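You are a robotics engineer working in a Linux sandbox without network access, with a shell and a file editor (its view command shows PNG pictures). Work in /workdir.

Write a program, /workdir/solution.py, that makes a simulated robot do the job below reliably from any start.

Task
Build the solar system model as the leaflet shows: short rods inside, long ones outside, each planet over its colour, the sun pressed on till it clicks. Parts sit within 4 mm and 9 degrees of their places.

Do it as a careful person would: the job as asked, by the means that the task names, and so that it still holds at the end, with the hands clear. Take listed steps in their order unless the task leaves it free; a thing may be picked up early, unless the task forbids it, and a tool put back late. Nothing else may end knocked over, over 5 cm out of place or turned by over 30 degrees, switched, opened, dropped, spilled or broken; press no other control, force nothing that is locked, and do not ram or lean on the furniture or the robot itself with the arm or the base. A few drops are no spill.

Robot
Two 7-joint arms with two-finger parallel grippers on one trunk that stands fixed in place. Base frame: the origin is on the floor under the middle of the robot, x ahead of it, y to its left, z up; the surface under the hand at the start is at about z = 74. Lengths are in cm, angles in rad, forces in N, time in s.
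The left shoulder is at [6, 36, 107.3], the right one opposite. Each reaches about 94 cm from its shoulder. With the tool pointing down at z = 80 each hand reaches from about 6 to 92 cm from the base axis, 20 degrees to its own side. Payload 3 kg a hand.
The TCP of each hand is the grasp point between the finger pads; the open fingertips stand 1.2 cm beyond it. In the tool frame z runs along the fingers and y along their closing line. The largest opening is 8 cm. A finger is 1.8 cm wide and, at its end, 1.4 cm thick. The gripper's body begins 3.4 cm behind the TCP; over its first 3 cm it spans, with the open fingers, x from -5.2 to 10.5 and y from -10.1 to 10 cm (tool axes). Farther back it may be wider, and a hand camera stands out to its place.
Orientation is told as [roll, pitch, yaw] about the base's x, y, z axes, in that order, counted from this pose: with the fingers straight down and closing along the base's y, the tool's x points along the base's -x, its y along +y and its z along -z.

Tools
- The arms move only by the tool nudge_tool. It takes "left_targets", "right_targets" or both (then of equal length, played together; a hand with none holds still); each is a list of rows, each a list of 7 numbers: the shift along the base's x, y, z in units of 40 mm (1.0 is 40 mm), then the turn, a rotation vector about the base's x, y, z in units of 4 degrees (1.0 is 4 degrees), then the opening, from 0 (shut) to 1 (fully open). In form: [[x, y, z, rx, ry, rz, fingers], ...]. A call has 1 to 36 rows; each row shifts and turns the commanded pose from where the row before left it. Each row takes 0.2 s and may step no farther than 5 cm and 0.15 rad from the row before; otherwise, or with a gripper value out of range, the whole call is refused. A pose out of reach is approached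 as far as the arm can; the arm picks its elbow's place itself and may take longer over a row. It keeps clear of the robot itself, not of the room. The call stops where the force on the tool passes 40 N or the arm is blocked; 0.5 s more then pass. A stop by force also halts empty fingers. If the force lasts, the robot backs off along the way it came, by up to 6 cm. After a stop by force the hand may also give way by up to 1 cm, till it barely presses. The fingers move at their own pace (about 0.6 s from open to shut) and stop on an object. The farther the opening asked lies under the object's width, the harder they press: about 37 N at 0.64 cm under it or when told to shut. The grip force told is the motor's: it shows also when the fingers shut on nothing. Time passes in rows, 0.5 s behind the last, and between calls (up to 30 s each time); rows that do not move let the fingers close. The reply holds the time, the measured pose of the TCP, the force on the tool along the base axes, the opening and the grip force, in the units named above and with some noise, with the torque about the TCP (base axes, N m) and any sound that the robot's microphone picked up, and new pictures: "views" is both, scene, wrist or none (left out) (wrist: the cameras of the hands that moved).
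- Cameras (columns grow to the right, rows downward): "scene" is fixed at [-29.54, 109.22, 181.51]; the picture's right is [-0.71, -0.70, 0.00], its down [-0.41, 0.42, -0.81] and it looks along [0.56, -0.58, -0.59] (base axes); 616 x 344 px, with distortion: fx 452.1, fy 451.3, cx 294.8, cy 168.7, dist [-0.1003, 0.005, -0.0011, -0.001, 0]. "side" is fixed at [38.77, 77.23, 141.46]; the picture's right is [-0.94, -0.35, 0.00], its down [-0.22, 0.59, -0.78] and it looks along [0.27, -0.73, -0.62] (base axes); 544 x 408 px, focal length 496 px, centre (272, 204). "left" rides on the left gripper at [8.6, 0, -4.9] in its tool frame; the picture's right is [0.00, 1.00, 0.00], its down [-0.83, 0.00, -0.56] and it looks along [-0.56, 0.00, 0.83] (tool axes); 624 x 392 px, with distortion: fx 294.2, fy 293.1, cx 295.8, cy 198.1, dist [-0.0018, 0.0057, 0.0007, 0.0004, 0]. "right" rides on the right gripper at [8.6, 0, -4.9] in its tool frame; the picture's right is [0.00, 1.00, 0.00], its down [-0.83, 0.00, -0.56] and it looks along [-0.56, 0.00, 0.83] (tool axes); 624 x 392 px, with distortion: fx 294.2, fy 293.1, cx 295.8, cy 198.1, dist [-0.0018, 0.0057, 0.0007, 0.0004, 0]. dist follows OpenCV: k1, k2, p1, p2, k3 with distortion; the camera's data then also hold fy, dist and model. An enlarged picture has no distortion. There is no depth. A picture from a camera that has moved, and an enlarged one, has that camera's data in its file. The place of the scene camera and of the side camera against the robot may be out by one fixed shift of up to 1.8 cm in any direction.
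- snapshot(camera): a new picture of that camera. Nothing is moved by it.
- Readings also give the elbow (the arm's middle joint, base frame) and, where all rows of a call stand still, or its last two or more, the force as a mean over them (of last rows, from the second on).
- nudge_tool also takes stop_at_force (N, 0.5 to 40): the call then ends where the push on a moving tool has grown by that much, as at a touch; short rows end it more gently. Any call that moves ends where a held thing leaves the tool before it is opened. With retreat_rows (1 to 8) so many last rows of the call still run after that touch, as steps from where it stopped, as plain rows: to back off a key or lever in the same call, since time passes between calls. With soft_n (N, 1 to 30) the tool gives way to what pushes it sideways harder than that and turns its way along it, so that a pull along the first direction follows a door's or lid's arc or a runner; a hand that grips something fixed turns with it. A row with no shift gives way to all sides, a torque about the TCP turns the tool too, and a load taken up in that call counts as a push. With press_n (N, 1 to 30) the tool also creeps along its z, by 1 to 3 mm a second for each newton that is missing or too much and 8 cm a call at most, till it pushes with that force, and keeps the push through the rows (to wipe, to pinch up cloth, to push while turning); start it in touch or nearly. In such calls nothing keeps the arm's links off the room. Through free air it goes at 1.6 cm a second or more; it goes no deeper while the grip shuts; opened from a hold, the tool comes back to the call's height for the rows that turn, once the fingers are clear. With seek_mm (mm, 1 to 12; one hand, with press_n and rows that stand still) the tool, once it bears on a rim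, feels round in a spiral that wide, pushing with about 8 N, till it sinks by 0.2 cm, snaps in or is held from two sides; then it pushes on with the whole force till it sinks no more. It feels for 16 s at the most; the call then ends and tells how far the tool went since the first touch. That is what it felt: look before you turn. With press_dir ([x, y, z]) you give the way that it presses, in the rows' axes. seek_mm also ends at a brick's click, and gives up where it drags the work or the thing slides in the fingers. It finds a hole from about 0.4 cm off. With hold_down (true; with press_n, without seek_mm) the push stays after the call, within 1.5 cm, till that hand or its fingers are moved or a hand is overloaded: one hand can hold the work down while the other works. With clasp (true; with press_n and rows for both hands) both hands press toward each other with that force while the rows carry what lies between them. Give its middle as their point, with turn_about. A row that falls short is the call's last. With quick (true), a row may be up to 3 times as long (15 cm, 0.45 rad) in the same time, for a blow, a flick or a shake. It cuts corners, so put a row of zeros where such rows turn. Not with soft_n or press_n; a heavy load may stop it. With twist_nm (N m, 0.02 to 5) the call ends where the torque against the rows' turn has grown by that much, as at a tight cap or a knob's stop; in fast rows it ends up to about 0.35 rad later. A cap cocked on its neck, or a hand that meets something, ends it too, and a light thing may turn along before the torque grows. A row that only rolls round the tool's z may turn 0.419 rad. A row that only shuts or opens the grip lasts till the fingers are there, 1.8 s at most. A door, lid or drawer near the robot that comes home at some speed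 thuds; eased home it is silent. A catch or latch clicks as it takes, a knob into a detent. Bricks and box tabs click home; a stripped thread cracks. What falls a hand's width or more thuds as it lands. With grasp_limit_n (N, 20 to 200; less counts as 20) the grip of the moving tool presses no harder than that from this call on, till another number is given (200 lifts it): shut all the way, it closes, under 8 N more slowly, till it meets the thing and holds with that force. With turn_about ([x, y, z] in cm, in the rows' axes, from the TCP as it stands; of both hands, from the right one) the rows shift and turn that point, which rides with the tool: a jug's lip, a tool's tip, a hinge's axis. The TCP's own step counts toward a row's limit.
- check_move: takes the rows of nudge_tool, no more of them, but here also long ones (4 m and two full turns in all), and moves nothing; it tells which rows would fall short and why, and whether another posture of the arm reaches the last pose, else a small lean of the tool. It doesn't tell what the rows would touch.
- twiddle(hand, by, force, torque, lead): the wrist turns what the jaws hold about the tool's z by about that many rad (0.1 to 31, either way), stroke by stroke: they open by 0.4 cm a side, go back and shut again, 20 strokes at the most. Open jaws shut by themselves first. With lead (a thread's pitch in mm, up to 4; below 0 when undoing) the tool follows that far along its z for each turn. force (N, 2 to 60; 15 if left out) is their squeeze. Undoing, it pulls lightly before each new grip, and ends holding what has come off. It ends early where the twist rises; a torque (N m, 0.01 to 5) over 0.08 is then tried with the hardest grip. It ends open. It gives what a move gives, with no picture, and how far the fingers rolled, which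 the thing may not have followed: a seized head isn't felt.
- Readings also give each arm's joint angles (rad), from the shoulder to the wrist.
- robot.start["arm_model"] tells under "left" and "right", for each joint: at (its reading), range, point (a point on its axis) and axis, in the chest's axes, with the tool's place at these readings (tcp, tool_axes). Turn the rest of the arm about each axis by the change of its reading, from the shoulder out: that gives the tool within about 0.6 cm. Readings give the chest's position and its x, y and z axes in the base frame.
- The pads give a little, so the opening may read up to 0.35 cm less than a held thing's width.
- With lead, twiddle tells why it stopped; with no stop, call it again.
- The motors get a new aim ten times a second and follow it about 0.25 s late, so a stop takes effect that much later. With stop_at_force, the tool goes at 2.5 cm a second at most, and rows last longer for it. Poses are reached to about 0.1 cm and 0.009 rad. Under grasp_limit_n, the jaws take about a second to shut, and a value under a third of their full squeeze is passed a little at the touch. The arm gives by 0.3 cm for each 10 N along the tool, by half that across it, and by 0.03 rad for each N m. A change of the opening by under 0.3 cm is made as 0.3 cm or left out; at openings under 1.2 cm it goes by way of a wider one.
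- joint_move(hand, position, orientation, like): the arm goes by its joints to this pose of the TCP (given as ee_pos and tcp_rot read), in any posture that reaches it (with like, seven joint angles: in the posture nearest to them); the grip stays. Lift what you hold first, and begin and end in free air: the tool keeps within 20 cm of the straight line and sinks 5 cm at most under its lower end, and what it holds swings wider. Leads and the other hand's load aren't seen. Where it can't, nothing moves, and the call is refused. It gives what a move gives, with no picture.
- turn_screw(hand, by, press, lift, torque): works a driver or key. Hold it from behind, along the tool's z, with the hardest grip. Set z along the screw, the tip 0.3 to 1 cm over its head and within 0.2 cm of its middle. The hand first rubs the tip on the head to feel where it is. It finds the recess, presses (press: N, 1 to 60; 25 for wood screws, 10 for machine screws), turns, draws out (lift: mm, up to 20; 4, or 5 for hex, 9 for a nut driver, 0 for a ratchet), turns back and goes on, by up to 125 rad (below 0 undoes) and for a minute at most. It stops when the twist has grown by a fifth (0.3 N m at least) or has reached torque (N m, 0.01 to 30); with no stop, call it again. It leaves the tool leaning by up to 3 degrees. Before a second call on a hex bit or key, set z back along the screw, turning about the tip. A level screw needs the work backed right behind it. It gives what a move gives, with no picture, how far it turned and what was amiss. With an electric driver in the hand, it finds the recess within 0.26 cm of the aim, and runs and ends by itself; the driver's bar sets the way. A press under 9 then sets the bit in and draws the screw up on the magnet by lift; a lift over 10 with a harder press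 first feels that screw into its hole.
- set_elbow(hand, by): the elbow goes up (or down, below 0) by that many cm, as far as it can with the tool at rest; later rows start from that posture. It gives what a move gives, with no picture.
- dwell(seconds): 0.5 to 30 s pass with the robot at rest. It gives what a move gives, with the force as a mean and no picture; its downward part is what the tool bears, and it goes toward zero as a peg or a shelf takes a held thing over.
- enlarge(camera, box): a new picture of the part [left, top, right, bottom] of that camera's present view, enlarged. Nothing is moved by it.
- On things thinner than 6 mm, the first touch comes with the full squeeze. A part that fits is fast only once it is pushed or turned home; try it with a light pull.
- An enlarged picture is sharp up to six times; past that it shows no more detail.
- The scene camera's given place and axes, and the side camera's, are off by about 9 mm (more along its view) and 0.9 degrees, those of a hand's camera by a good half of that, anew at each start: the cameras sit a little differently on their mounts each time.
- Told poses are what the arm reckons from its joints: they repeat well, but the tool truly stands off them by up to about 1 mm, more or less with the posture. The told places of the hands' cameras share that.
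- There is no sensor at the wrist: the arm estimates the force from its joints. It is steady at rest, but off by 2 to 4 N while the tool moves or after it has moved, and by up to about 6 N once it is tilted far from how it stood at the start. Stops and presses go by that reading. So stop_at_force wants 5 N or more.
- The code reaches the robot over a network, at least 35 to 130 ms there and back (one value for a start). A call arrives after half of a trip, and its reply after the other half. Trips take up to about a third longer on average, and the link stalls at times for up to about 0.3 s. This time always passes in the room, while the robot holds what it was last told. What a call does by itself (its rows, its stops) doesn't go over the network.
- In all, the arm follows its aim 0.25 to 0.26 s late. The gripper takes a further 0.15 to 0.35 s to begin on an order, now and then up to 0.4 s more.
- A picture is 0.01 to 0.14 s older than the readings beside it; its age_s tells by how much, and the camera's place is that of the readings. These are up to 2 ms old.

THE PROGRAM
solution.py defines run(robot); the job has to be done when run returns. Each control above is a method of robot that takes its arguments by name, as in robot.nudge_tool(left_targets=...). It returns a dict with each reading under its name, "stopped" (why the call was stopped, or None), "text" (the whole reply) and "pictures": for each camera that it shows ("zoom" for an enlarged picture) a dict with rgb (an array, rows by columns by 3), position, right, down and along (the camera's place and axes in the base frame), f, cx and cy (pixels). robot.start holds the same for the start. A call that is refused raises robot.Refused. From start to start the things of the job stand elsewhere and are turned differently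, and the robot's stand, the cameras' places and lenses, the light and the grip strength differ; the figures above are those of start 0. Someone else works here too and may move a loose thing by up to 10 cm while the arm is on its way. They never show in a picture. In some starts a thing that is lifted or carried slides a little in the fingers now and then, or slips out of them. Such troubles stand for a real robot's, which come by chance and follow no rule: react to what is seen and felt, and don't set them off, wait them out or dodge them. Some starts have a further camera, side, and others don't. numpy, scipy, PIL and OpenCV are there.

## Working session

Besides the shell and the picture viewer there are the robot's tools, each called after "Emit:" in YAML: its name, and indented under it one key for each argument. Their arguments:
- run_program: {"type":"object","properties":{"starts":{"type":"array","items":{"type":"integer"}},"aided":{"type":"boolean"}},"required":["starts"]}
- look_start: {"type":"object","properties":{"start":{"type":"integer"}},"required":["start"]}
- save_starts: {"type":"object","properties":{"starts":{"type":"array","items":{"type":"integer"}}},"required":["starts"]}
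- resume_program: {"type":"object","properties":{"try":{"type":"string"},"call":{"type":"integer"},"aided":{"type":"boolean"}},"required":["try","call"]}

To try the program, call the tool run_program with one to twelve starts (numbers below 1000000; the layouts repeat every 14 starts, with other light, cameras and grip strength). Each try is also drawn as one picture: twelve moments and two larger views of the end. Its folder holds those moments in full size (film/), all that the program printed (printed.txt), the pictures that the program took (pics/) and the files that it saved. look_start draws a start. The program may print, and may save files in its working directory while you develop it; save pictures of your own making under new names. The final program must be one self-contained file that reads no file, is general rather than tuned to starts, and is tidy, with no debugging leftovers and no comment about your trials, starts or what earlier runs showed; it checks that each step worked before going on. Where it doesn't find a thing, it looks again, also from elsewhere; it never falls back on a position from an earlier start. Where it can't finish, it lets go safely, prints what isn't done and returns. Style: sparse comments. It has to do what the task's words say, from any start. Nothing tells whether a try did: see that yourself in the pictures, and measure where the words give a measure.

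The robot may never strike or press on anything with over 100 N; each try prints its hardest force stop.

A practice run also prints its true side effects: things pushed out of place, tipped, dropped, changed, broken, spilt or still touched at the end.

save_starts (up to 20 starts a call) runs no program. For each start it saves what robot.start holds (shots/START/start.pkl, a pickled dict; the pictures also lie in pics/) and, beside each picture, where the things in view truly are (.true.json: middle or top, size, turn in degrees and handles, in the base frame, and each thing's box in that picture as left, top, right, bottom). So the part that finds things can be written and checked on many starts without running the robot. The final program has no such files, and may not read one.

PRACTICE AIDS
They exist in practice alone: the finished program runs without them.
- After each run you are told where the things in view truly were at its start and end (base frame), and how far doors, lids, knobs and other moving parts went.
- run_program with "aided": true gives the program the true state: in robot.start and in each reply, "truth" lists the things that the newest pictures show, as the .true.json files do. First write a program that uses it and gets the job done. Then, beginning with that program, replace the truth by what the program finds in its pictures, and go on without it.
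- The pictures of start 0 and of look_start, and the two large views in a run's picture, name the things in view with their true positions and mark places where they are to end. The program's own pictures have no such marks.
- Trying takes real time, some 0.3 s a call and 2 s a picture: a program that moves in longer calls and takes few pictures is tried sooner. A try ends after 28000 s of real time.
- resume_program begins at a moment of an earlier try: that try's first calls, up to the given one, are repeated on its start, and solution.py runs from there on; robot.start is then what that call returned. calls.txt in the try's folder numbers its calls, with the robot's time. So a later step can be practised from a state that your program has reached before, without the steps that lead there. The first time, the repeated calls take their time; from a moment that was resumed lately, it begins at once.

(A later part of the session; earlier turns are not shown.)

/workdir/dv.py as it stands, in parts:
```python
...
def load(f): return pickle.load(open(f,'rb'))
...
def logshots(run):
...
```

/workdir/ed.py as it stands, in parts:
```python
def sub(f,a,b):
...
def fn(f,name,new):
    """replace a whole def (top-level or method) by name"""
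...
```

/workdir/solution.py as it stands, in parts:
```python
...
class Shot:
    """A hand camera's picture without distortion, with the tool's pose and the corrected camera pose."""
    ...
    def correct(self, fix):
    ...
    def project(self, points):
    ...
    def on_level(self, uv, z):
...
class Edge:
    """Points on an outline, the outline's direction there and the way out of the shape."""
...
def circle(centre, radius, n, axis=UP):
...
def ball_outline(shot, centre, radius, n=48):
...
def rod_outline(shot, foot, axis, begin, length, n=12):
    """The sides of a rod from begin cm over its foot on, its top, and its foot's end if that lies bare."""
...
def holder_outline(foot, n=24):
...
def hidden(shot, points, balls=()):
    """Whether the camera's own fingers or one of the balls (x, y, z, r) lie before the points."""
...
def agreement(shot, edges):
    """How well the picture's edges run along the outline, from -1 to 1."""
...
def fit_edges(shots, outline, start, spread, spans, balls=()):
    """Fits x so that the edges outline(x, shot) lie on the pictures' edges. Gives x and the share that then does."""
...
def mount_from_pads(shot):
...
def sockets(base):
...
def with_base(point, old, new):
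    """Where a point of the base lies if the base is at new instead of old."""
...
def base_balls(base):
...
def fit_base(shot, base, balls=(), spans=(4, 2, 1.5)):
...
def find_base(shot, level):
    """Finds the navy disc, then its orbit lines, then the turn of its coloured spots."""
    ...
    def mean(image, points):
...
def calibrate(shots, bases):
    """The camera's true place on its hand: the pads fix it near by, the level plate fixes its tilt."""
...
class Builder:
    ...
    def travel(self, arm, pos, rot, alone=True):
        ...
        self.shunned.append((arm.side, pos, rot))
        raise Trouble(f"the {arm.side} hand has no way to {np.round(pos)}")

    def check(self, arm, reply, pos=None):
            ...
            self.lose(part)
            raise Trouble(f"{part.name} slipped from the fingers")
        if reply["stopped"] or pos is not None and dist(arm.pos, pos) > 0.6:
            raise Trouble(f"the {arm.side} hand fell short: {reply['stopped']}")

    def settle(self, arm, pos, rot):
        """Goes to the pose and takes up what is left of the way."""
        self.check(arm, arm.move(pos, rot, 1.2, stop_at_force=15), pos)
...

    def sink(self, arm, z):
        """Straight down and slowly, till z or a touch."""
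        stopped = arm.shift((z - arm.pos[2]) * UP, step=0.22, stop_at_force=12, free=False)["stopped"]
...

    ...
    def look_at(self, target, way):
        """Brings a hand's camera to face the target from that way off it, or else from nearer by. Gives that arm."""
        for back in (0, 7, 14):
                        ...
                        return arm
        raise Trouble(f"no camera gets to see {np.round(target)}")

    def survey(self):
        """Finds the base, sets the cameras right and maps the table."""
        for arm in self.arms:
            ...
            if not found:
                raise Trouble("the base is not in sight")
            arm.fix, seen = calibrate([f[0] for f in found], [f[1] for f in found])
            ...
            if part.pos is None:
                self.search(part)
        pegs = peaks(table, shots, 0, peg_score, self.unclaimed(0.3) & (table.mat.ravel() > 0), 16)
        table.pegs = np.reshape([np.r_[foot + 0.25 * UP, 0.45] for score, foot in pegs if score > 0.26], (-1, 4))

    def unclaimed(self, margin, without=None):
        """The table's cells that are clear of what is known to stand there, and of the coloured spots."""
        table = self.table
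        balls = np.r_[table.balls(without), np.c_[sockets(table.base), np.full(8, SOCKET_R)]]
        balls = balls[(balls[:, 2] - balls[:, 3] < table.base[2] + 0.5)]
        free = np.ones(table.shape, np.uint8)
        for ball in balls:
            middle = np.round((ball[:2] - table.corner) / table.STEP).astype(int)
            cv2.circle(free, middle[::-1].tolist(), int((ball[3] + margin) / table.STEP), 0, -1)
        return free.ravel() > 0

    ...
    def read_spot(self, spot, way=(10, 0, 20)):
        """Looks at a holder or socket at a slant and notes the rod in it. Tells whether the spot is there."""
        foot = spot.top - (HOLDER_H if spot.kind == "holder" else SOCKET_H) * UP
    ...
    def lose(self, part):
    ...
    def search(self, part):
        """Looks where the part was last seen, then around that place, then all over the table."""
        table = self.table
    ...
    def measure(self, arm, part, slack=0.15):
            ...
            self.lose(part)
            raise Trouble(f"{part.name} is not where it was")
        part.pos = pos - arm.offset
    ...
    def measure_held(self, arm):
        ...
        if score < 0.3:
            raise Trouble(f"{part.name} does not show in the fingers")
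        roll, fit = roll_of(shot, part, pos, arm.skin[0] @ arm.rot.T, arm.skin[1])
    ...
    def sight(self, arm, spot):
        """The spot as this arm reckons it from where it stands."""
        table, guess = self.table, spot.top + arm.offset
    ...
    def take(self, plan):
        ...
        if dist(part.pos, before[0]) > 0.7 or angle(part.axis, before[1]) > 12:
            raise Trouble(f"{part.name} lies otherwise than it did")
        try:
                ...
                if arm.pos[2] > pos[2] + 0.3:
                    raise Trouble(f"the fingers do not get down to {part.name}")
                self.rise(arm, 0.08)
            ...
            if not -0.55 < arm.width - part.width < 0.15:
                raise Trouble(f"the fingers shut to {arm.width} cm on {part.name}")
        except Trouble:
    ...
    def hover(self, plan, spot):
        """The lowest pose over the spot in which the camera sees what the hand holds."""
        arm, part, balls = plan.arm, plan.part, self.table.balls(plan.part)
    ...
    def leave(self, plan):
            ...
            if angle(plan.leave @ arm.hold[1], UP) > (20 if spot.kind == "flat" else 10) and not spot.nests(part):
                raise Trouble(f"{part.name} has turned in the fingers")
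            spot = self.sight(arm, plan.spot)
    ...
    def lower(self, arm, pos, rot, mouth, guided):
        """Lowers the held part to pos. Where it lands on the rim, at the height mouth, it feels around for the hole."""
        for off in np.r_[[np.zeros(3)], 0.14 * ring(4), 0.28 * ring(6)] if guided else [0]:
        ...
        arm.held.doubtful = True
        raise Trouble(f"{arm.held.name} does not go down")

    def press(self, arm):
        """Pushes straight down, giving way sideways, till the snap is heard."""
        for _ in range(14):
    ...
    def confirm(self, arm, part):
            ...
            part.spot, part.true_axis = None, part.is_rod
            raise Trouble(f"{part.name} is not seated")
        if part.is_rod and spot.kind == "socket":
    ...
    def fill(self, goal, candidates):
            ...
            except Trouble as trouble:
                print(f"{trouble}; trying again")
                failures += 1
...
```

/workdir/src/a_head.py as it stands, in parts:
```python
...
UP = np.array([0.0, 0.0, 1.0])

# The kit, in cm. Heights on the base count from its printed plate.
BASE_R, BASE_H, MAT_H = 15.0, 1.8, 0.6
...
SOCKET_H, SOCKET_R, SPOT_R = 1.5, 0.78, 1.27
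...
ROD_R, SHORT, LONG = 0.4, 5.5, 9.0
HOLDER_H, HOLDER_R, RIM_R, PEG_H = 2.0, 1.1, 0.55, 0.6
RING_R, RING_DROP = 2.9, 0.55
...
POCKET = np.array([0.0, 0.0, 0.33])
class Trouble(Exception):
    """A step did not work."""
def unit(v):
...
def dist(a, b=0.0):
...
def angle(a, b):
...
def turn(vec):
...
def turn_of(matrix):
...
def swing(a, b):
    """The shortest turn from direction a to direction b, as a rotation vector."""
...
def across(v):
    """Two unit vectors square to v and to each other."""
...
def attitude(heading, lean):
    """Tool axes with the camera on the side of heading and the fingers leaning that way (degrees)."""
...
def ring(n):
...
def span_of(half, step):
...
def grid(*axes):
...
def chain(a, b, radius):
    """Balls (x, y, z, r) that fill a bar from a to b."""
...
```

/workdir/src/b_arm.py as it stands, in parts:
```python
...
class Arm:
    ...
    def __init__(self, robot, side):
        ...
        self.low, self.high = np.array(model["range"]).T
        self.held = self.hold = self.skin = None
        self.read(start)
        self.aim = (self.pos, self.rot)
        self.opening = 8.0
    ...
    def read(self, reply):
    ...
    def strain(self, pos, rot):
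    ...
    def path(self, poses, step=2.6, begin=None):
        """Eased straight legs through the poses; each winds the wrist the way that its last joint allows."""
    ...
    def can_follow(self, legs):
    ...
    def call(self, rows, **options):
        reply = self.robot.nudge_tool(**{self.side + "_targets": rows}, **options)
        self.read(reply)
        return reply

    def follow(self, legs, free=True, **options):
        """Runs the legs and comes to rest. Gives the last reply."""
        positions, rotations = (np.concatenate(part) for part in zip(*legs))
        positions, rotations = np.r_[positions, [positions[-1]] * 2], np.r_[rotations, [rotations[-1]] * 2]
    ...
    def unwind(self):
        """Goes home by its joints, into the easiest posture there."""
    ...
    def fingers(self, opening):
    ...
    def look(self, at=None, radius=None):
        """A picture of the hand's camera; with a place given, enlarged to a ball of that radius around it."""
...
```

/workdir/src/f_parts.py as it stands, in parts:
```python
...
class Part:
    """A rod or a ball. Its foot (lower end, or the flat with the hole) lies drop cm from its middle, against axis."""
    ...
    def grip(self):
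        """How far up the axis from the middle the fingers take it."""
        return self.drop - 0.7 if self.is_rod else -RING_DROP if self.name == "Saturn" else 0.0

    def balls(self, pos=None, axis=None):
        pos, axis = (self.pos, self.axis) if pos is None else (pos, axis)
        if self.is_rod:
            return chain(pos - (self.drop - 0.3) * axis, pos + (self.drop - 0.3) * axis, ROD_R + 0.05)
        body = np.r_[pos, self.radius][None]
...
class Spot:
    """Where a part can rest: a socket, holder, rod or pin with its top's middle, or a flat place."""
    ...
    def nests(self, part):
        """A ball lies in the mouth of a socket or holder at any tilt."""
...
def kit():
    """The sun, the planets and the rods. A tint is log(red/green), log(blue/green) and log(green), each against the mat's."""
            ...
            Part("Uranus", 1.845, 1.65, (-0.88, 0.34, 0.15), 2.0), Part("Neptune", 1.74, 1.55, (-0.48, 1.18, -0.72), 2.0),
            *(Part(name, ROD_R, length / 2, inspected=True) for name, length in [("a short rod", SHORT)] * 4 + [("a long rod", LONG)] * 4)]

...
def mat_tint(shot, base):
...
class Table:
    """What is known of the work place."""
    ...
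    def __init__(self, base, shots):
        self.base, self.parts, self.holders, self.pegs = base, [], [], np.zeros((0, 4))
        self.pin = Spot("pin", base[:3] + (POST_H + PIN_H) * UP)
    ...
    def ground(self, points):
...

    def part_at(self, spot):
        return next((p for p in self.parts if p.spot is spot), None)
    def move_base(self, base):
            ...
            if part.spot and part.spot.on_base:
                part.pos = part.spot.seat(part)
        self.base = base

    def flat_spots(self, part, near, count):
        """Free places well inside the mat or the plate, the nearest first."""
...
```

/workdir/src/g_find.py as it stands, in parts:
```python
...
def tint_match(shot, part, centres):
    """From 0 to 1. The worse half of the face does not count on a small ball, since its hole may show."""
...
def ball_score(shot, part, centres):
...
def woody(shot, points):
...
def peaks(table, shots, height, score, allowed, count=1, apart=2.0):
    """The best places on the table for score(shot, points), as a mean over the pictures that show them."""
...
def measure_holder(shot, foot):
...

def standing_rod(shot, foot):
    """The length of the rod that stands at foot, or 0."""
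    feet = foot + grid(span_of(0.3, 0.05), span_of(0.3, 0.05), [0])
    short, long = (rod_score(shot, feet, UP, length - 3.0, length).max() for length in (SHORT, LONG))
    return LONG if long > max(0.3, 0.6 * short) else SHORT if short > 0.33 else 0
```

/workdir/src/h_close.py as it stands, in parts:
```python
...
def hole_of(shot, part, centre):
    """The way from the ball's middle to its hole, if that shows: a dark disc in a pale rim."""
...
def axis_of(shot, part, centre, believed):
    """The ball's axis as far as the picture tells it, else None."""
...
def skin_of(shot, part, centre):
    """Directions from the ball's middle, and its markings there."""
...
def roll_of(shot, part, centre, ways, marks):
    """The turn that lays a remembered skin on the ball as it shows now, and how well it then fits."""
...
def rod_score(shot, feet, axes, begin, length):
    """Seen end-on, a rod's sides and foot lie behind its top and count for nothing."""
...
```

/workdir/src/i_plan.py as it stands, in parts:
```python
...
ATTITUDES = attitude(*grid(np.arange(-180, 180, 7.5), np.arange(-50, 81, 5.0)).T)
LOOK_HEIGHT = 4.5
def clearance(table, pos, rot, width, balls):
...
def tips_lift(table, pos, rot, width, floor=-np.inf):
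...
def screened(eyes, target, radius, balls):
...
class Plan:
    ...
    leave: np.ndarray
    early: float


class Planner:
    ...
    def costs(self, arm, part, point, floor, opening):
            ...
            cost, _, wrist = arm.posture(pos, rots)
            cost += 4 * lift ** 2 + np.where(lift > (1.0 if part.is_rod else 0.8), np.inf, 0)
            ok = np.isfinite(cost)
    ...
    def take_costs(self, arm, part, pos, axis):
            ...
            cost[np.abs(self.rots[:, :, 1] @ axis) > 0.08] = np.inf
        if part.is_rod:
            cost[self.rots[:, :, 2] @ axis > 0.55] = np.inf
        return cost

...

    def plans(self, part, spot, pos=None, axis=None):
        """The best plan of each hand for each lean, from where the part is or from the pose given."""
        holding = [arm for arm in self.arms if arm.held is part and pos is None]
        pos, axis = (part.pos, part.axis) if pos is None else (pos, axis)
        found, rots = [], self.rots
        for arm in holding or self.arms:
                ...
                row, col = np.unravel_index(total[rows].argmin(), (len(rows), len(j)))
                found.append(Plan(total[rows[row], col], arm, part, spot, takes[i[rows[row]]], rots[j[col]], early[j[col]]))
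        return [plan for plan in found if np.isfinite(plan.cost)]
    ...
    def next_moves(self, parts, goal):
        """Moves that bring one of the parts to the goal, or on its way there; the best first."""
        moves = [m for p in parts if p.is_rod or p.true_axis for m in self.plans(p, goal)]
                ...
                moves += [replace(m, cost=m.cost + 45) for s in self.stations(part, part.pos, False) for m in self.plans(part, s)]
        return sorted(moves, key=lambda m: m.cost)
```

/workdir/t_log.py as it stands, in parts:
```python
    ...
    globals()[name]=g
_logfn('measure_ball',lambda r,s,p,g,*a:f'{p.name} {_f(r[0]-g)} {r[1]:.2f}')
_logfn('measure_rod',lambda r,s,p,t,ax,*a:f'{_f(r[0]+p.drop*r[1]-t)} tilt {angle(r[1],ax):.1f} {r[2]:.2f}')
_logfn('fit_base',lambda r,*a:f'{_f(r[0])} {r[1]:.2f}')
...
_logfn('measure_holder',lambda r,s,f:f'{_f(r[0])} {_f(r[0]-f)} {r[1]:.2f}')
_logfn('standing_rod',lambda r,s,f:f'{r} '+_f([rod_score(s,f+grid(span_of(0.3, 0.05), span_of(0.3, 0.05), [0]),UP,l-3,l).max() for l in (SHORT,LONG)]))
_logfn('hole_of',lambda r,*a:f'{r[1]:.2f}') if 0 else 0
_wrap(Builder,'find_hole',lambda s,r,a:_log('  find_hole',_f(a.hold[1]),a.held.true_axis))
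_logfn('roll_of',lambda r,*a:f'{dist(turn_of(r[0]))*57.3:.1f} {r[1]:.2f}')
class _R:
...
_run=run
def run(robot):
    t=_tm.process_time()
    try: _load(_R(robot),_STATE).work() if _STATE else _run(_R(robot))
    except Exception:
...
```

```bash
cd /workdir && grep -h "fit_base" runs/024*/log.txt | awk '{n=$2; gsub(/[#\]]/,"",n); if (n+0>55) print $NF}' | sort -n | awk '{a[NR]=$1} END{print NR, a[1],a[2],a[3],a[5],a[10],a[int(NR/2)]}'
python3 - <<'E'
from ed import *
# ---- finding
fn('g_find.py','standing_rod','''
def standing_rod(shot, foot):
    """The length of the rod that stands at foot, or 0."""
    feet = foot + grid(span_of(0.3, 0.05), span_of(0.3, 0.05), [0])
    short, long = (rod_score(shot, feet, UP, length - 3.0, length).max() for length in (SHORT, LONG))
    return 0 if max(short, long) < 0.4 else LONG if long > 0.75 * short else SHORT


def bar_score(shot, middles, half, count, ways):
    """For each middle and level way, how well the weaker side of a rod shows."""
    steps = np.linspace(-half, half, count)[:, None]
    return np.stack([np.minimum(*(agreement(shot, [Edge(middles[:, None] + steps * way + side, way + 0 * middles[:, None] * steps, side)])
                                  for side in np.outer([ROD_R, -ROD_R], np.cross(UP, way)))) for way in ways], -1)


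def lying_score(shot, part, middles):
    score = woody(shot, middles[:, None])
    for half, count, ways in ((0.6, 3, ring(24)[:12]), (part.drop - 0.1, 14, ring(144)[:72])):
        likely = score > 0.4
        score[likely] = bar_score(shot, middles[likely], half, count, ways).max(1) if likely.any() else 0
    return score * likely


def loose_poses(table, shot, part):
    """Where the part may be in this picture, as (score, middle, axis), the likeliest first."""
    known = table.balls(part)
    free = table.unclaimed(0.6 * part.radius, part)

    def best(height, score):
        return peaks(table, [shot], height, lambda s, c: score(c) * ~hidden(s, c, known * [1, 1, 1, 1.2]), free, 2, part.drop + 1)

    if part.is_rod:
        ways = ring(144)[:72]
        found = [(score, pos, ways[bar_score(shot, pos + grid(*[span_of(0.1, 0.1)] * 2, [0]), part.drop - 0.1, 14, ways).max(0).argmax()])
                 for score, pos in best(ROD_R, lambda c: lying_score(shot, part, c))]
        found += [(score - 0.15, pos, UP) for score, pos in
                  best(part.drop, lambda c: woody(shot, c[:, None]) * rod_score(shot, c - part.drop * UP, UP, 0, 2 * part.drop))]
    else:
        found = [(score - 0.05 * over, pos, UP) for over in (0.05, 1.8)
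                 for score, pos in best(part.drop + over, lambda c: ball_score(shot, part, c))]
    return sorted((f for f in found if f[0] > 0.3), key=lambda f: -f[0])
''')
fn('h_close.py','measure_rod','''
def measure_rod(shot, part, top, axis, begin, basis, ranges):
    """Tries the rod at all moves along the basis (a shift of its top, a change of its axis), and refines the best one."""
    length, moves = 2 * part.drop, grid(*ranges) @ basis
    tops, axes = top + moves[:, :3], unit(axis + moves[:, 3:])
    score = rod_score(shot, tops - length * axes, axes, begin, length)
    k = (score - 0.08 * np.minimum(dist(moves[:, :3]) + length * dist(moves[:, 3:]), 1)).argmax()

    def pose(x):
        move = moves[k] + x @ basis
        new = unit(axis + move[3:])
        return top + move[:3] - length * new, new

    x, _ = fit_edges([shot], lambda x, s: rod_outline(s, *pose(x), begin, length, 16), np.zeros(len(basis)),
                     [4 * (r[1] - r[0]) for r in ranges], (2.5, 1.5))
    foot, axis = pose(x)
    return foot + part.drop * axis, axis, score[k]


def moves_in_plane(axis, side):
    """A rod's shift along its axis, its shift to the side and its turn to that side."""
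    return np.array([[*axis, 0, 0, 0], [*side, 0, 0, 0], [0, 0, 0, *side]])
''')
sub('f_parts.py','''    def part_at(self, spot):''','''    def unclaimed(self, margin, without=None):
        """The cells that are clear of what is known to stand there."""
        balls = self.balls(without)
        free = np.ones(self.shape, np.uint8)
        for ball in balls[(balls[:, 2] - balls[:, 3] < self.base[2] + 0.5) & (balls[:, 3] != PEG_R)]:
            middle = np.round((ball[:2] - self.corner) / self.STEP).astype(int)
            cv2.circle(free, middle[::-1].tolist(), int((ball[3] + margin) / self.STEP), 0, -1)
        return free.ravel() > 0

    def part_at(self, spot):''')
sub('a_head.py','''HOLDER_H, HOLDER_R, RIM_R, PEG_H = 2.0, 1.1, 0.55, 0.6''','''HOLDER_H, HOLDER_R, RIM_R = 2.0, 1.1, 0.55
PEG_H, PEG_R = 0.6, 0.42''')
sub('f_parts.py','''        if self.is_rod:
            return chain(''','''        if self.is_rod:
            return chain(''')
sub('f_parts.py','''        return self.drop - 0.7 if self.is_rod''','''        return self.drop - 0.8 if self.is_rod''')
# ---- planner
sub('i_plan.py','''        if part.is_rod:
            cost[self.rots[:, :, 2] @ axis > 0.55] = np.inf
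''','')
sub('i_plan.py','''    early: float
''','''    early: float
    axis: np.ndarray
''')
sub('i_plan.py','''rots[j[col]], early[j[col]]))''','''rots[j[col]], early[j[col]], axis))''')
sub('i_plan.py','''        pos, axis = (part.pos, part.axis) if pos is None else (pos, axis)
        found, rots''','''        if pos is None and not holding and part.is_rod and part.tilt > 45:
            return self.plans(part, spot, part.pos, part.axis) + self.plans(part, spot, part.pos, -part.axis)
        pos, axis = (part.pos, part.axis) if pos is None else (pos, axis)
        found, rots''')
sub('i_plan.py','''lift > (1.0 if part.is_rod else 0.8)''','''lift > (1.1 if part.is_rod else 0.8)''')
E
cat > src/j_build.py <<'E'


# ---------------------------------------------------------------- the job

class Builder:
    def __init__(self, robot):
        self.robot = robot
        self.arms = [Arm(robot, "left"), Arm(robot, "right")]
        self.table, self.shunned, self.done, self.clicked = None, [], [], False

    # ---- moving about

    def gap_along(self, arm, poses):
        """The least room that the hand and its load have on the way through the poses, and their lowest point."""
        positions, rotations = (np.concatenate(part) for part in zip(*arm.path(poses[1:], 0.8, poses[0])))
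        balls = self.table.balls(arm.held)
        gap, low = clearance(self.table, positions, rotations, max(arm.width, arm.opening), balls).min(), positions[:, 2].min() - 1.5
        if arm.held:
            own = arm.held.balls(*arm.hold)
            points = positions[:, None] + own[:, :3] @ rotations.transpose(0, 2, 1)
            room = np.minimum((dist(points[:, :, None], balls[:, :3]) - balls[:, 3]).min(-1), points[..., 2] - self.table.ground(points))
            gap, low = min(gap, (room - own[:, 3]).min()), min(low, (points[..., 2] - own[:, 3]).min())
        return gap, low

    def routes(self, arm, pos, rot):
        """Up as far as needed, across and down: straight, or by way of an easy pose, or drawing in on the way up."""
        (p0, r0), lowest = arm.aim, max(arm.aim[0][2], pos[2])
        inward = unit(((p0 + pos) / 2 - arm.shoulder) * [1, 1, 0])
        easy = (arm.shoulder + 62 * inward, attitude(np.degrees(np.arctan2(inward[1], inward[0])), 15))
        floor = self.table.level + 6.5 * (dist(p0[:2], pos[:2]) > 3)
        for first in (p0, p0 - 4 * unit((p0 - arm.shoulder) * [1, 1, 0])):
            for between in ([], [easy], [(easy[0], r0), (easy[0], rot)]):
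                for height in np.arange(lowest, max(lowest, 104) + 0.1, 1.0):
                    level = [(np.r_[p[:2], height], r) for p, r in [(first, r0)] + between + [(pos, rot)]]
                    gap, low = self.gap_along(arm, level)
                    if gap > 1.0 and low > floor:
                        if first is p0 or self.gap_along(arm, [arm.aim, level[0]])[0] > 0.3:
                            yield level[int(dist(level[0][0], p0) < 0.05):] + [(pos, rot)] * int(height > pos[2] + 0.05)
                        break

    def make_room(self, arm):
        for other in self.arms:
            if other is not arm and dist(other.pos, other.home[0]) > 1:
                self.travel(other, *other.home, False)

    def travel(self, arm, pos, rot, alone=True, again=True):
        if alone:
            self.make_room(arm)
        for poses in self.routes(arm, pos, rot):
            legs = arm.path(poses, 2.6 if arm.held else 4.0)
            if arm.can_follow(legs):
                return self.check(arm, arm.follow(legs), pos)
        if again:
            self.check(arm, arm.move(np.r_[arm.pos[:2], self.table.level + 28], arm.rot))
            if arm.pos[2] > self.table.level + 24:
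                arm.unwind()
                return self.travel(arm, pos, rot, alone, False)
        self.shunned.append((arm.side, pos, rot))
        raise Trouble(f"the {arm.side} hand has no way to {np.round(pos)}")

    def check(self, arm, reply, pos=None):
        if arm.held and (arm.width < arm.held.width - 0.8 or arm.width < 0.3):
            part, arm.held = arm.held, None
            part.doubtful = part.name == "the sun"
            part.lose()
            raise Trouble(f"{part.name} slipped from the fingers")
        if reply["stopped"] or pos is not None and dist(arm.pos, pos) > 0.6:
            raise Trouble(f"the {arm.side} hand fell short")

    def settle(self, arm, pos, rot):
        """Goes to the pose and takes up what is left of the way."""
        self.check(arm, arm.move(pos, rot, 1.2, stop_at_force=15), pos)
        for _ in range(2):
            if dist(arm.pos[:2], pos[:2]) > 0.05:
                self.check(arm, arm.shift((pos - arm.pos) * [0.8, 0.8, 0], free=False, stop_at_force=15))

    def sink(self, arm, z):
        """Straight down and slowly, till z or a touch."""
        stopped = arm.shift((z - arm.pos[2]) * UP, step=0.22, stop_at_force=12, free=False)["stopped"]
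        self.check(arm, {"stopped": None})
        return stopped

    def rise(self, arm, by):
        self.check(arm, arm.move(arm.pos + by * UP, arm.rot, 1.2))

    # ---- mapping the table

    def sweep(self, arm, further):
        arm.opening, shots = 8.0, []
        for x, y, heading in ((64, 48, -10), (73, 36, 0), (63, 22, 10), (72, 10, 15), (64, 0, 25)):
            arm.move([x + further, -arm.sign * y, 95], attitude(arm.sign * heading, 34), 4.0)
            shots.append(arm.look())
        return shots

    def look_at(self, target, way):
        """Brings a hand's camera to face the target from that way off it, or else from nearer by. Gives that arm."""
        for back in (0, 7, 14):
            for arm in sorted(self.arms, key=lambda arm: dist(arm.shoulder, target)):
                eye = target + way - back * unit((target - arm.shoulder) * [1, 1, 0])
                off = angle(ATTITUDES @ arm.mount[1][:, 2], target - eye)
                rots = ATTITUDES[off < 7]
                places = eye - rots @ arm.mount[0]
                cost = arm.strain(places, rots) + (angle(rots[:, :, 0], arm.rot[:, 0]) / 120) ** 2 + (off[off < 7] / 7) ** 2
                cost[clearance(self.table, places, rots, 8.0, self.table.balls()) < 2] = np.inf
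                if cost.min(initial=99) < 12 and not arm.held:
                    arm.opening = 8.0
                    with suppress(Trouble):
                        self.travel(arm, places[cost.argmin()], rots[cost.argmin()])
                        return arm
        raise Trouble(f"no camera gets to see {np.round(target)}")

    def survey(self):
        """Finds the base, sets the cameras right and maps the table."""
        for arm in self.arms:
            if arm.pos[2] < 100:
                arm.shift((100 - arm.pos[2]) * UP)
            arm.unwind()
        shots, bases = [], []
        for arm in self.arms:
            own, found = [], []
            for further in (0.0, 5.0, -5.0):
                own += self.sweep(arm, further)
                arm.fix = np.median([mount_from_pads(shot) for shot in own[-3:]], 0)
                found = [(shot, *find_base(shot.correct(arm.fix), TABLE_Z + MAT_H + BASE_H)) for shot in own]
                found = sorted((f for f in found if f[2] > 0.4), key=lambda f: dist(f[0].pos[:2], f[1][:2]))[:3]
                if found:
                    break
            arm.move(*arm.home, 4.0)
            if not found:
                raise Trouble("the base is not in sight")
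            arm.fix, seen = calibrate([f[0] for f in found], [f[1] for f in found])
            arm.mat = mat_tint(found[0][0], seen[0])
            for shot in own:
                shot.correct(arm.fix).mat = arm.mat
            shots.append(own)
            bases.append(seen.mean(0))
        base = np.r_[np.mean(bases, 0)[:3], bases[0][3] + np.sin(bases[1][3] - bases[0][3]) / 2]
        for arm, own, seen in zip(self.arms, shots, bases):
            arm.offset = (seen - base)[:3]
            for shot in own:
                shot.pos = shot.pos - arm.offset
        shots = shots[0] + shots[1]
        self.table = table = Table(base, shots)
        self.find_balls(shots)
        self.find_holders(shots)
        pegs = [foot for score, foot in peaks(table, shots, 0, peg_score, table.unclaimed(0.3) & (table.mat.ravel() > 0), 16)
                if score > 0.26]
        # A ball may stand on a peg that does not show.
        pegs += [p.foot for p in table.parts[:9] if p.pos is not None and table.ground(p.pos) > table.level]
        table.pegs = np.reshape([np.r_[foot + 0.25 * UP, PEG_R] for foot in pegs], (-1, 4))
        for part in table.parts:
            if part.pos is None:
                self.search(part)

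    def find_balls(self, shots):
        table = self.table
        found = [(score, pos, part) for part in table.parts[:9] for score, pos in
                 peaks(table, shots, part.drop + 0.05, lambda s, c: ball_score(s, part, c),
                       table.unclaimed(0.6 * part.radius), 3, part.radius + 1)]
        for score, pos, part in sorted(found, key=lambda f: -f[0]):
            taken = any(dist(pos, p.pos) < 0.8 * (p.radius + part.radius) for p in table.parts if p.pos is not None)
            if score > 0.33 and part.pos is None and not taken:
                part.pos, part.axis = pos, UP

    def find_holders(self, shots):
        table = self.table
        allowed = table.unclaimed(0.7) & (table.ground(table.cells) < table.base[2])
        feet = [foot for score, foot in peaks(table, shots, 0, holder_score, allowed, 11) if score > 0.2]
        for foot in sorted(feet[:8], key=lambda foot: foot[1]) + feet[8:]:
            holder = Spot("holder", foot + HOLDER_H * UP)
            if len(table.holders) < 8 and self.read_spot(holder, (10, 0, 20)):
                table.holders.append(holder)

    def read_spot(self, spot, way):
        """Looks at a holder or socket at a slant and notes the rod in it. Tells whether the spot is there."""
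        foot = spot.top - (HOLDER_H if spot.kind == "holder" else SOCKET_H) * UP
        with suppress(Trouble):
            arm = self.look_at(foot + 5 * UP, way)
            shot = arm.chart(foot + 5.3 * UP, 3.8)
            if spot.kind == "holder":
                foot, score = measure_holder(shot, foot)
                if score < 0.3:
                    return False
                spot.top = foot + HOLDER_H * UP
            length = standing_rod(shot, foot)
            rods = [p for p in self.table.parts if p.is_rod and p.pos is None and 2 * p.drop == length]
            for rod in rods[:1]:
                rod.pos, rod.axis, rod.spot, rod.inspected = spot.seat(rod), UP, spot, True
            return True
        return False

    def find_base_again(self):
        table = self.table
        for aside in ((0, 0, 0), (-4, 8, 0), (-4, -8, 0)):
            arm = self.look_at(table.base[:3] + aside, 34 * UP)
            shot = arm.chart()
            base, share = fit_base(shot, table.base, table.load(), (7, 3.5, 2, 1.5))
            if share < 0.5:
                base, share = find_base(shot, table.base[2])
            if share > 0.4:
                table.move_base(base)
                return arm
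        raise Trouble("the base is not in sight")

    def search(self, part):
        """Looks where the part was last seen, then around that place, then all over the table."""
        table, last = self.table, part.last
        spots = table.holders + table.sockets if part.is_rod else [table.goal_of(part)]
        for spot in spots:
            near = last is not None and dist(spot.top[:2], last[:2]) < 2.5
            if not table.part_at(spot) and part.is_rod and (near or spot.kind == "holder" and not spot.emptied):
                self.read_spot(spot, table.free_view(spot.top + 3 * UP, 1.0, 10))
            elif near and not part.is_rod:
                part.pos, part.axis, part.spot = spot.seat(part), UP, spot
                with suppress(Trouble):
                    self.confirm(None, part)
            if part.pos is not None:
                return
        places = [] if last is None else [last + aside for aside in ((0, 0, 0), (-10, 8, 0), (4, -9, 0))]
        places += [table.base[:3] + [dx, dy, 0] for dy, dx in ((0, -14), (0, 8), (25, -14), (25, 6), (48, -8), (-25, -14), (-25, 6), (-48, -8))]
        for place in places:
            with suppress(Trouble):
                shot = self.look_at(np.r_[place[:2], table.level], 32 * UP).chart()
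                for _, part.pos, part.axis in loose_poses(table, shot, part)[:3]:
                    with suppress(Trouble):
                        return self.inspect(part)
                    part.pos, part.last = None, last

    # ---- measuring

    def measure(self, arm, part, slack=0.6):
        """Measures a resting part from near by. Gives the picture."""
        shot = arm.chart(part.pos, max(part.drop, part.width / 2) + 1.2)
        if not part.is_rod:
            pos, score = measure_ball(shot, part, part.pos, 1.2, slack)
        elif part.tilt < 20:
            begin = part.spot.depth(part) + 0.6 if part.spot else 0
            pos, _, score = measure_rod(shot, part, part.pos + part.drop * UP, UP, begin, np.eye(6)[:2], [span_of(0.7, 0.04)] * 2)
        else:
            basis = moves_in_plane(part.axis, unit(np.cross(UP, part.axis)))
            pos, part.axis, score = measure_rod(shot, part, part.pos + part.drop * part.axis, part.axis, 0, basis,
                                                [span_of(1.0, 0.1), span_of(0.8, 0.06), span_of(0.12, 0.012)])
        if score < (0.35 if part.is_rod else 0.45):
            part.lose()
            raise Trouble(f"{part.name} is not where it was")
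        part.pos = pos
        if not part.is_rod:
            self.judge_axis(shot, part)
            part.skin = skin_of(shot, part, part.pos)
        return shot

    def judge_axis(self, shot, part):
        axis, way = axis_of(shot, part, part.pos, part.axis), unit(part.pos - shot.pos)
        nested = part.spot is not None and part.spot.nests(part)
        if axis is None:
            axis = UP if not nested and (part.axis @ way > 0.7 or not part.inspected) else part.axis
        part.true_axis = angle(axis, UP) < 5 and not nested
        part.axis = UP if part.true_axis else axis
        height = self.table.ground(part.pos) + (part.drop if part.true_axis else part.radius)
        if way[2] < -0.7 and abs(height - part.pos[2]) < 0.4:
            part.pos = part.pos + way * (height - part.pos[2]) / way[2]

    def inspect(self, part):
        """Looks straight down on a ball, for its hole; on a loose rod also from the side, for its slope."""
        part.inspected, table = False, self.table
        if part.is_rod and part.tilt < 20:
            self.measure(self.look_at(part.pos, table.free_view(part.pos, 1.0, 11)), part)
        else:
            first = self.measure(self.look_at(part.pos, 25 * UP), part, 2.1)
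        if part.is_rod and part.tilt > 20:
            ways = 19 * UP + np.outer([11, -11], unit(np.cross(UP, part.axis)))
            way = ways[(ways[:, 0] + 30 * screened(part.pos + ways, part.pos, 2.0, table.balls(part))).argmin()]
            shot = self.look_at(part.pos, way).chart(part.pos, part.drop + 2)
            basis = moves_in_plane(part.axis, unit(np.cross(np.cross(part.axis, first.pos - part.pos), part.axis)))
            pos, axis, score = measure_rod(shot, part, part.pos + part.drop * part.axis, part.axis, 0, basis,
                                           [span_of(0.6, 0.15), 1.2 + span_of(2.2, 0.1), span_of(0.6, 0.02)])
            if score < 0.3:
                part.lose()
                raise Trouble(f"{part.name} does not show from the side")
            ends = pos + np.outer([-part.drop, part.drop], axis)
            if np.abs(ends[:, 2] - table.ground(pos) - ROD_R).max() < 0.3:
                ends = first.on_level(first.project(ends), table.ground(pos) + ROD_R)
            part.pos, part.axis = ends.mean(0), unit(ends[1] - ends[0])
        part.inspected = True

    def measure_held(self, arm):
        """Measures where a ball sits in the fingers, and how it has rolled there."""
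        part = arm.held
        shot = arm.look(part.pos, part.width / 2 + 0.9)
        axis = arm.rot @ arm.hold[1]
        pos, score = measure_ball(shot, part, part.pos, 1.1, 0.9)
        if score < 0.3:
            raise Trouble(f"{part.name} does not show in the fingers")
        roll, fit = roll_of(shot, part, pos, arm.skin[0] @ arm.rot.T, arm.skin[1])
        if fit > 0.45 and angle(roll @ axis, axis) > 3:
            axis, arm.skin = roll @ axis, (arm.skin[0] @ (roll @ arm.rot).T @ arm.rot, arm.skin[1])
        seen = axis_of(shot, part, pos, axis)
        if seen is not None and angle(seen, axis) > 2:
            axis = seen
        arm.keep(pos, axis)

    def show(self, arm, rot, radius):
        """Holds the part out over the table, in sight of the other hand. Gives that hand's picture."""
        other, table, part = next(a for a in self.arms if a is not arm), self.table, arm.held
        place = np.r_[table.base[0] - 9, 0.5 * table.base[1], table.level + 22]
        self.travel(arm, place - rot @ POCKET, rot)
        eye = attitude(-90 * other.sign, -48)
        other.opening = 8.0
        self.travel(other, place - eye @ ((32 if part.is_rod else 26) * other.mount[1][:, 2] + other.mount[0]), eye, False)
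        shot = other.chart(part.pos - arm.offset, radius)
        shot.pos = shot.pos + arm.offset
        return shot

    def examine(self, arm):
        """Lets the other hand's camera see how a rod stands in the fingers, or where a ball's hole is."""
        part = arm.held
        if part.is_rod:
            shot = self.show(arm, attitude(0, 20), part.drop + 2)
            basis = moves_in_plane(part.axis, np.cross(arm.rot[:, 1], part.axis))
            pos, axis, score = measure_rod(shot, part, part.foot, -part.axis, 2.2, basis,
                                           [span_of(1.8, 0.15), span_of(2.4, 0.08), span_of(0.4, 0.02)])
            if score > 0.4:
                arm.keep(pos, -axis)
        else:
            for heading, lean in ((90, -65), (45, -50), (135, -50), (90, -25)):
                shot = self.show(arm, attitude(-heading * arm.sign, lean), part.width / 2 + 1.5)
                pos, score = measure_ball(shot, part, part.pos, 1.2, 0.3)
                hole, contrast = hole_of(shot, part, pos)
                part.true_axis = score > 0.3 and contrast > 0.35
                if part.true_axis:
                    break
            # A hole that shows nowhere lies under a finger.
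            arm.keep(part.pos, -hole if part.true_axis else arm.rot[:, 1])
        part.doubtful = False

    def sight(self, arm, spot):
        """The spot as this arm reckons it from where it stands."""
        table, guess = self.table, spot.top + arm.offset
        if spot.kind == "flat" or unit(guess - arm.pos - arm.rot @ arm.mount[0])[2] > -0.55 or (arm.rot @ arm.mount[1])[2, 2] > -0.55:
            return replace(spot, top=guess)
        shot = arm.look()
        if spot.kind == "holder":
            foot = guess - HOLDER_H * UP
            x, share = fit_edges([shot], lambda x, s: holder_outline(x, 40), foot, [0.15, 0.15, 0.03], (4, 2, 1.5), arm.held.balls())
            return replace(spot, top=x + HOLDER_H * UP if share > 0.3 else guess)
        shift = np.r_[arm.offset, 0]
        base, share = fit_base(shot, table.base + shift, table.load() + shift, (7, 3.5, 2, 1.5))
        if share < 0.4:
            before = spot.top
            self.find_base_again()
            if dist(spot.top, before) > 0.3:
                raise Trouble("the base has moved")
            self.make_room(arm)
            return replace(spot, top=spot.top + arm.offset)
        return replace(spot, top=with_base(spot.top, table.base, base))

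    def confirm(self, arm, part):
        """Checks that the part rests in its seat, from elsewhere if the view is not free. Gives how far it leans off."""
        spot, seat = part.spot, part.spot.seat(part)
        target = seat + part.grip * UP
        eye = arm and Shot(arm, arm.lens, True)
        if (not arm or screened(eye.pos, target, part.radius + 0.2, self.table.balls(part))
                or angle(target - eye.pos, eye.rot[:, 2]) > 28 or part.is_rod and not 15 < angle(eye.pos - target, UP) < 55):
            arm = self.look_at(target, self.table.free_view(target, part.radius + 0.4, 8, part))
        part.pos = seat
        self.measure(arm, part, 0.9)
        off = part.pos - seat
        if dist(off[:2]) > (0.5 if part.is_rod else 0.8) or not -0.7 < off[2] < 0.4:
            part.spot, part.true_axis = None, part.is_rod
            if part.is_rod:
                part.lose()
            raise Trouble(f"{part.name} is not seated")
        if part.is_rod and spot.kind == "socket":
            self.table.rods[spot.index].top[:2] = spot.top[:2] + off[:2]
        if part.is_rod:
            part.pos = seat
        return off

    # ---- handling

    def take_pose(self, plan, pos):
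        part, rot = plan.part, plan.take
        axis = part.axis * np.sign(part.axis @ plan.axis)
        if part.is_rod:
            rot = turn(swing(rot[:, 1], rot[:, 1] - (rot[:, 1] @ axis) * axis)) @ rot
        hold = pos + part.grip * axis - rot @ POCKET
        lift = tips_lift(self.table, hold - plan.arm.offset, rot, part.width + 1.3, nest_floor(part, pos - plan.arm.offset))
        if lift < 0.1 and not part.is_rod and not part.true_axis:
            # A ball that is to be turned is held near the fingertips, which would else meet the ground first.
            seat = plan.spot.seat(part)
            later = tips_lift(self.table, seat - plan.leave @ POCKET, plan.leave, part.width, nest_floor(part, seat))
            hold = hold + min(later, 0.4) * rot @ plan.leave[2]
        return hold + lift * UP, rot

    def grasp(self, plan):
        arm, part = plan.arm, plan.part
        part.axis = plan.axis
        before = part.pos
        pos, rot = self.take_pose(plan, part.pos + arm.offset)
        arm.opening = part.width + 1.3
        self.travel(arm, pos + LOOK_HEIGHT * UP, rot)
        self.measure(arm, part)
        if dist(part.pos, before) > 0.7 or angle(part.axis, plan.axis) > 12:
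            raise Trouble(f"{part.name} lies otherwise than it did")
        pos, rot = self.take_pose(plan, part.pos + arm.offset)
        try:
            self.check(arm, arm.follow(arm.path([(pos + (LOOK_HEIGHT - 0.5) * UP, rot), (pos + 1.2 * UP, rot)], 1.0), stop_at_force=12))
            self.settle(arm, pos + 0.5 * UP, rot)
            if self.sink(arm, pos[2]) or arm.force[2] > 4:
                if arm.pos[2] > pos[2] + 0.3:
                    raise Trouble(f"the fingers do not get down to {part.name}")
                self.rise(arm, 0.08)
            arm.fingers(0)
            if not -0.55 < arm.width - part.width < 0.15 or arm.width < 0.4:
                raise Trouble(f"the fingers shut to {arm.width} cm on {part.name}")
        except Trouble:
            self.shunned.append((arm.side, pos, rot))
            part.inspected = part.spot is not None
            arm.fingers(part.width + 1.3)
            self.rise(arm, LOOK_HEIGHT)
            raise
        arm.bear(part, part.pos + arm.offset)

    def take(self, plan):
        self.grasp(plan)
        part, spot = plan.part, plan.part.spot
        if spot:
            spot.emptied, part.spot = True, None
        self.rise(plan.arm, (spot.depth(part) if spot else 0.0) + 1.8)

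    def leave_pose(self, plan, spot, over):
        arm, part, rot = plan.arm, plan.part, plan.leave
        if not spot.nests(part):
            tip = swing(rot @ arm.hold[1], UP)
            rot = turn(tip * (min(1, 0.04 / max(dist(tip), 1e-6)) if spot.kind == "flat" else 1)) @ rot
        return spot.seat(part) + over * UP - rot @ arm.hold[0], rot

    def hover(self, plan, spot):
        """The lowest pose over the spot in which the camera sees what the hand holds."""
        arm, part, balls = plan.arm, plan.part, self.table.balls(plan.part)
        for over in spot.depth(part) + np.arange(1.8, 10):
            pos, rot = self.leave_pose(plan, spot, over)
            if not screened(pos + rot @ arm.mount[0], pos + rot @ POCKET, part.radius + 0.4, balls):
                break
        return pos, rot

    def leave(self, plan):
        arm, part = plan.arm, plan.part
        spot, depth = replace(plan.spot, top=plan.spot.top + arm.offset), plan.spot.depth(part)
        self.travel(arm, *self.hover(plan, spot))
        for _ in range(3):
            if not part.is_rod:
                self.measure_held(arm)
            if angle(plan.leave @ arm.hold[1], UP) > (20 if spot.kind == "flat" else 10) and not spot.nests(part):
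                raise Trouble(f"{part.name} has turned in the fingers")
            spot = self.sight(arm, plan.spot)
            pos, rot = self.hover(plan, spot)
            if dist(pos[:2], arm.pos[:2]) < 0.4 and dist(turn_of(rot @ arm.rot.T)) < 0.06:
                break
            self.check(arm, arm.move(pos, rot, 1.2), pos)
        pos, rot = self.leave_pose(plan, spot, plan.early)
        pos = pos + UP * tips_lift(self.table, pos - arm.offset, rot, part.width + 0.6, nest_floor(part, plan.spot.seat(part)))
        try:
            self.lower(arm, pos, rot, self.leave_pose(plan, spot, depth)[0][2], depth > 0)
        except Trouble:
            self.shunned.append((arm.side, pos, rot))
            if arm.held:
                part.doubtful = depth > 0
                self.rise(arm, depth + 0.5)
            raise
        self.release(arm, plan.spot)

    def lower(self, arm, pos, rot, mouth, guided):
        """Lowers the held part to pos. Where it lands on the rim, at the height mouth, it feels around for the hole."""
        for off in np.r_[[np.zeros(3)], 0.16 * ring(4), 0.32 * ring(7)] if guided else [0]:
            self.settle(arm, np.r_[(pos + off)[:2], mouth + 0.5], rot)
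            self.sink(arm, pos[2])
            if arm.pos[2] < (mouth - 0.4 if guided else pos[2] + 0.5):
                return
            self.rise(arm, 0.5)
        raise Trouble(f"{arm.held.name} does not go down")

    def press(self, arm):
        """Pushes straight down, giving way sideways, till the snap is heard."""
        for _ in range(14):
            reply = arm.shift(np.r_[0.02 * arm.force[:2], -0.25 if arm.force[2] < 17 else -0.15], free=False)
            if arm.heard_click or reply["stopped"] or arm.force[2] > 35:
                break
        self.clicked |= arm.heard_click
        arm.move(arm.pos + 0.1 * UP, arm.rot)

    def release(self, arm, spot):
        part = arm.held
        if spot.kind == "pin":
            self.press(arm)
        arm.held = None
        arm.fingers(part.width + 0.6)
        part.pos, part.spot = spot.seat(part), spot if spot.kind != "flat" else None
        part.true_axis, part.inspected = not spot.nests(part), spot.kind != "flat"
        if part.true_axis:
            part.axis = UP
        self.rise(arm, LOOK_HEIGHT)
        if part.spot:
            self.confirm(arm, part)

    def reseat(self, part):
        """Takes hold of a seated ball again, to set its rod upright or to press the sun home."""
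        spot = part.spot
        plan = self.choose(self.planner().plans(part, spot, in_place=True))
        self.grasp(plan)
        arm, foot = plan.arm, spot.top if spot.kind == "pin" else self.table.sockets[spot.index].top
        spot.top = np.r_[foot[:2], spot.top[2]]
        arm.shift((foot + arm.offset - part.pos) * [1, 1, 0], step=0.15, free=False, stop_at_force=12)
        self.release(arm, spot)

    # ---- the steps

    def planner(self):
        return Planner(self.table, self.arms, self.shunned)

    def choose(self, plans):
        """The best of the plans that the arm can follow."""
        for plan in sorted(plans, key=lambda plan: plan.cost)[:6]:
            arm, part = plan.arm, plan.part
            seat = plan.spot.seat(part) + (part.grip + plan.early) * UP - plan.leave @ POCKET
            poses = [] if arm.held else [self.take_pose(plan, part.pos)]
            poses = [(p + over * UP, r) for p, r in poses + [(seat, plan.leave)] for over in (7, 0, 7)]
            self.make_room(arm)
            if arm.can_follow(arm.path(poses[:-1], 4.0)):
                return plan
        if plans:
            return min(plans, key=lambda plan: plan.cost)
        raise Trouble("no hand can make the next move")

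    def sits_true(self, part):
        if part.spot.kind == "pin":
            return self.clicked
        return part.is_rod or dist(part.pos[:2], self.table.sockets[part.spot.index].top[:2]) < 0.3

    def advance(self, goal, candidates):
        """Makes one move toward having one of the candidates at the goal."""
        arm = next((arm for arm in self.arms if arm.held), None)
        if arm:
            if arm.held.doubtful:
                self.examine(arm)
            return self.leave(self.choose(self.planner().next_moves([arm.held], goal)))
        if self.table.part_at(goal) in candidates:
            return self.reseat(self.table.part_at(goal))
        for part in candidates:
            if part.pos is None:
                return self.search(part) if part.last is not None or not self.spare(candidates) else None
        parts = [p for p in candidates if p.spot not in self.done]
        parts = [p for p in parts if p.spot is None] or parts
        if not parts[0].inspected:
            self.inspect(parts[0])
        plan = self.choose(self.planner().next_moves(parts[:1] if parts[0].spot is None else parts, goal))
        self.take(plan)
        if not plan.part.doubtful:
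            self.leave(plan)

    def fill(self, goal, candidates):
        """Brings one of the candidates to the goal. Tells whether it is there."""
        failures = reseats = 0
        for _ in range(30):
            part = self.table.part_at(goal)
            if part in candidates:
                reseats += 1
                if reseats > 2 or self.sits_true(part):
                    return True
            try:
                self.advance(goal, candidates)
            except (Trouble, self.robot.Refused) as trouble:
                print(f"{trouble}; trying again")
                failures += 1
                if failures > 8:
                    break
        return False

    def audit(self, steps):
        """Looks at the whole model once more, and opens the steps again whose ball does not sit as it should."""
        arm = self.find_base_again()
        for goal, (part, *_) in steps:
            if not part.is_rod:
                with suppress(Trouble):
                    self.confirm(arm, part)
                if part.spot is not goal or not self.sits_true(part):
                    self.done.remove(goal)

    def steps(self):
        table = self.table
        steps = [(table.pin, table.parts[:1])]
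        for group, rods in ((range(4), table.parts[9:13]), (range(4, 8), table.parts[13:17])):
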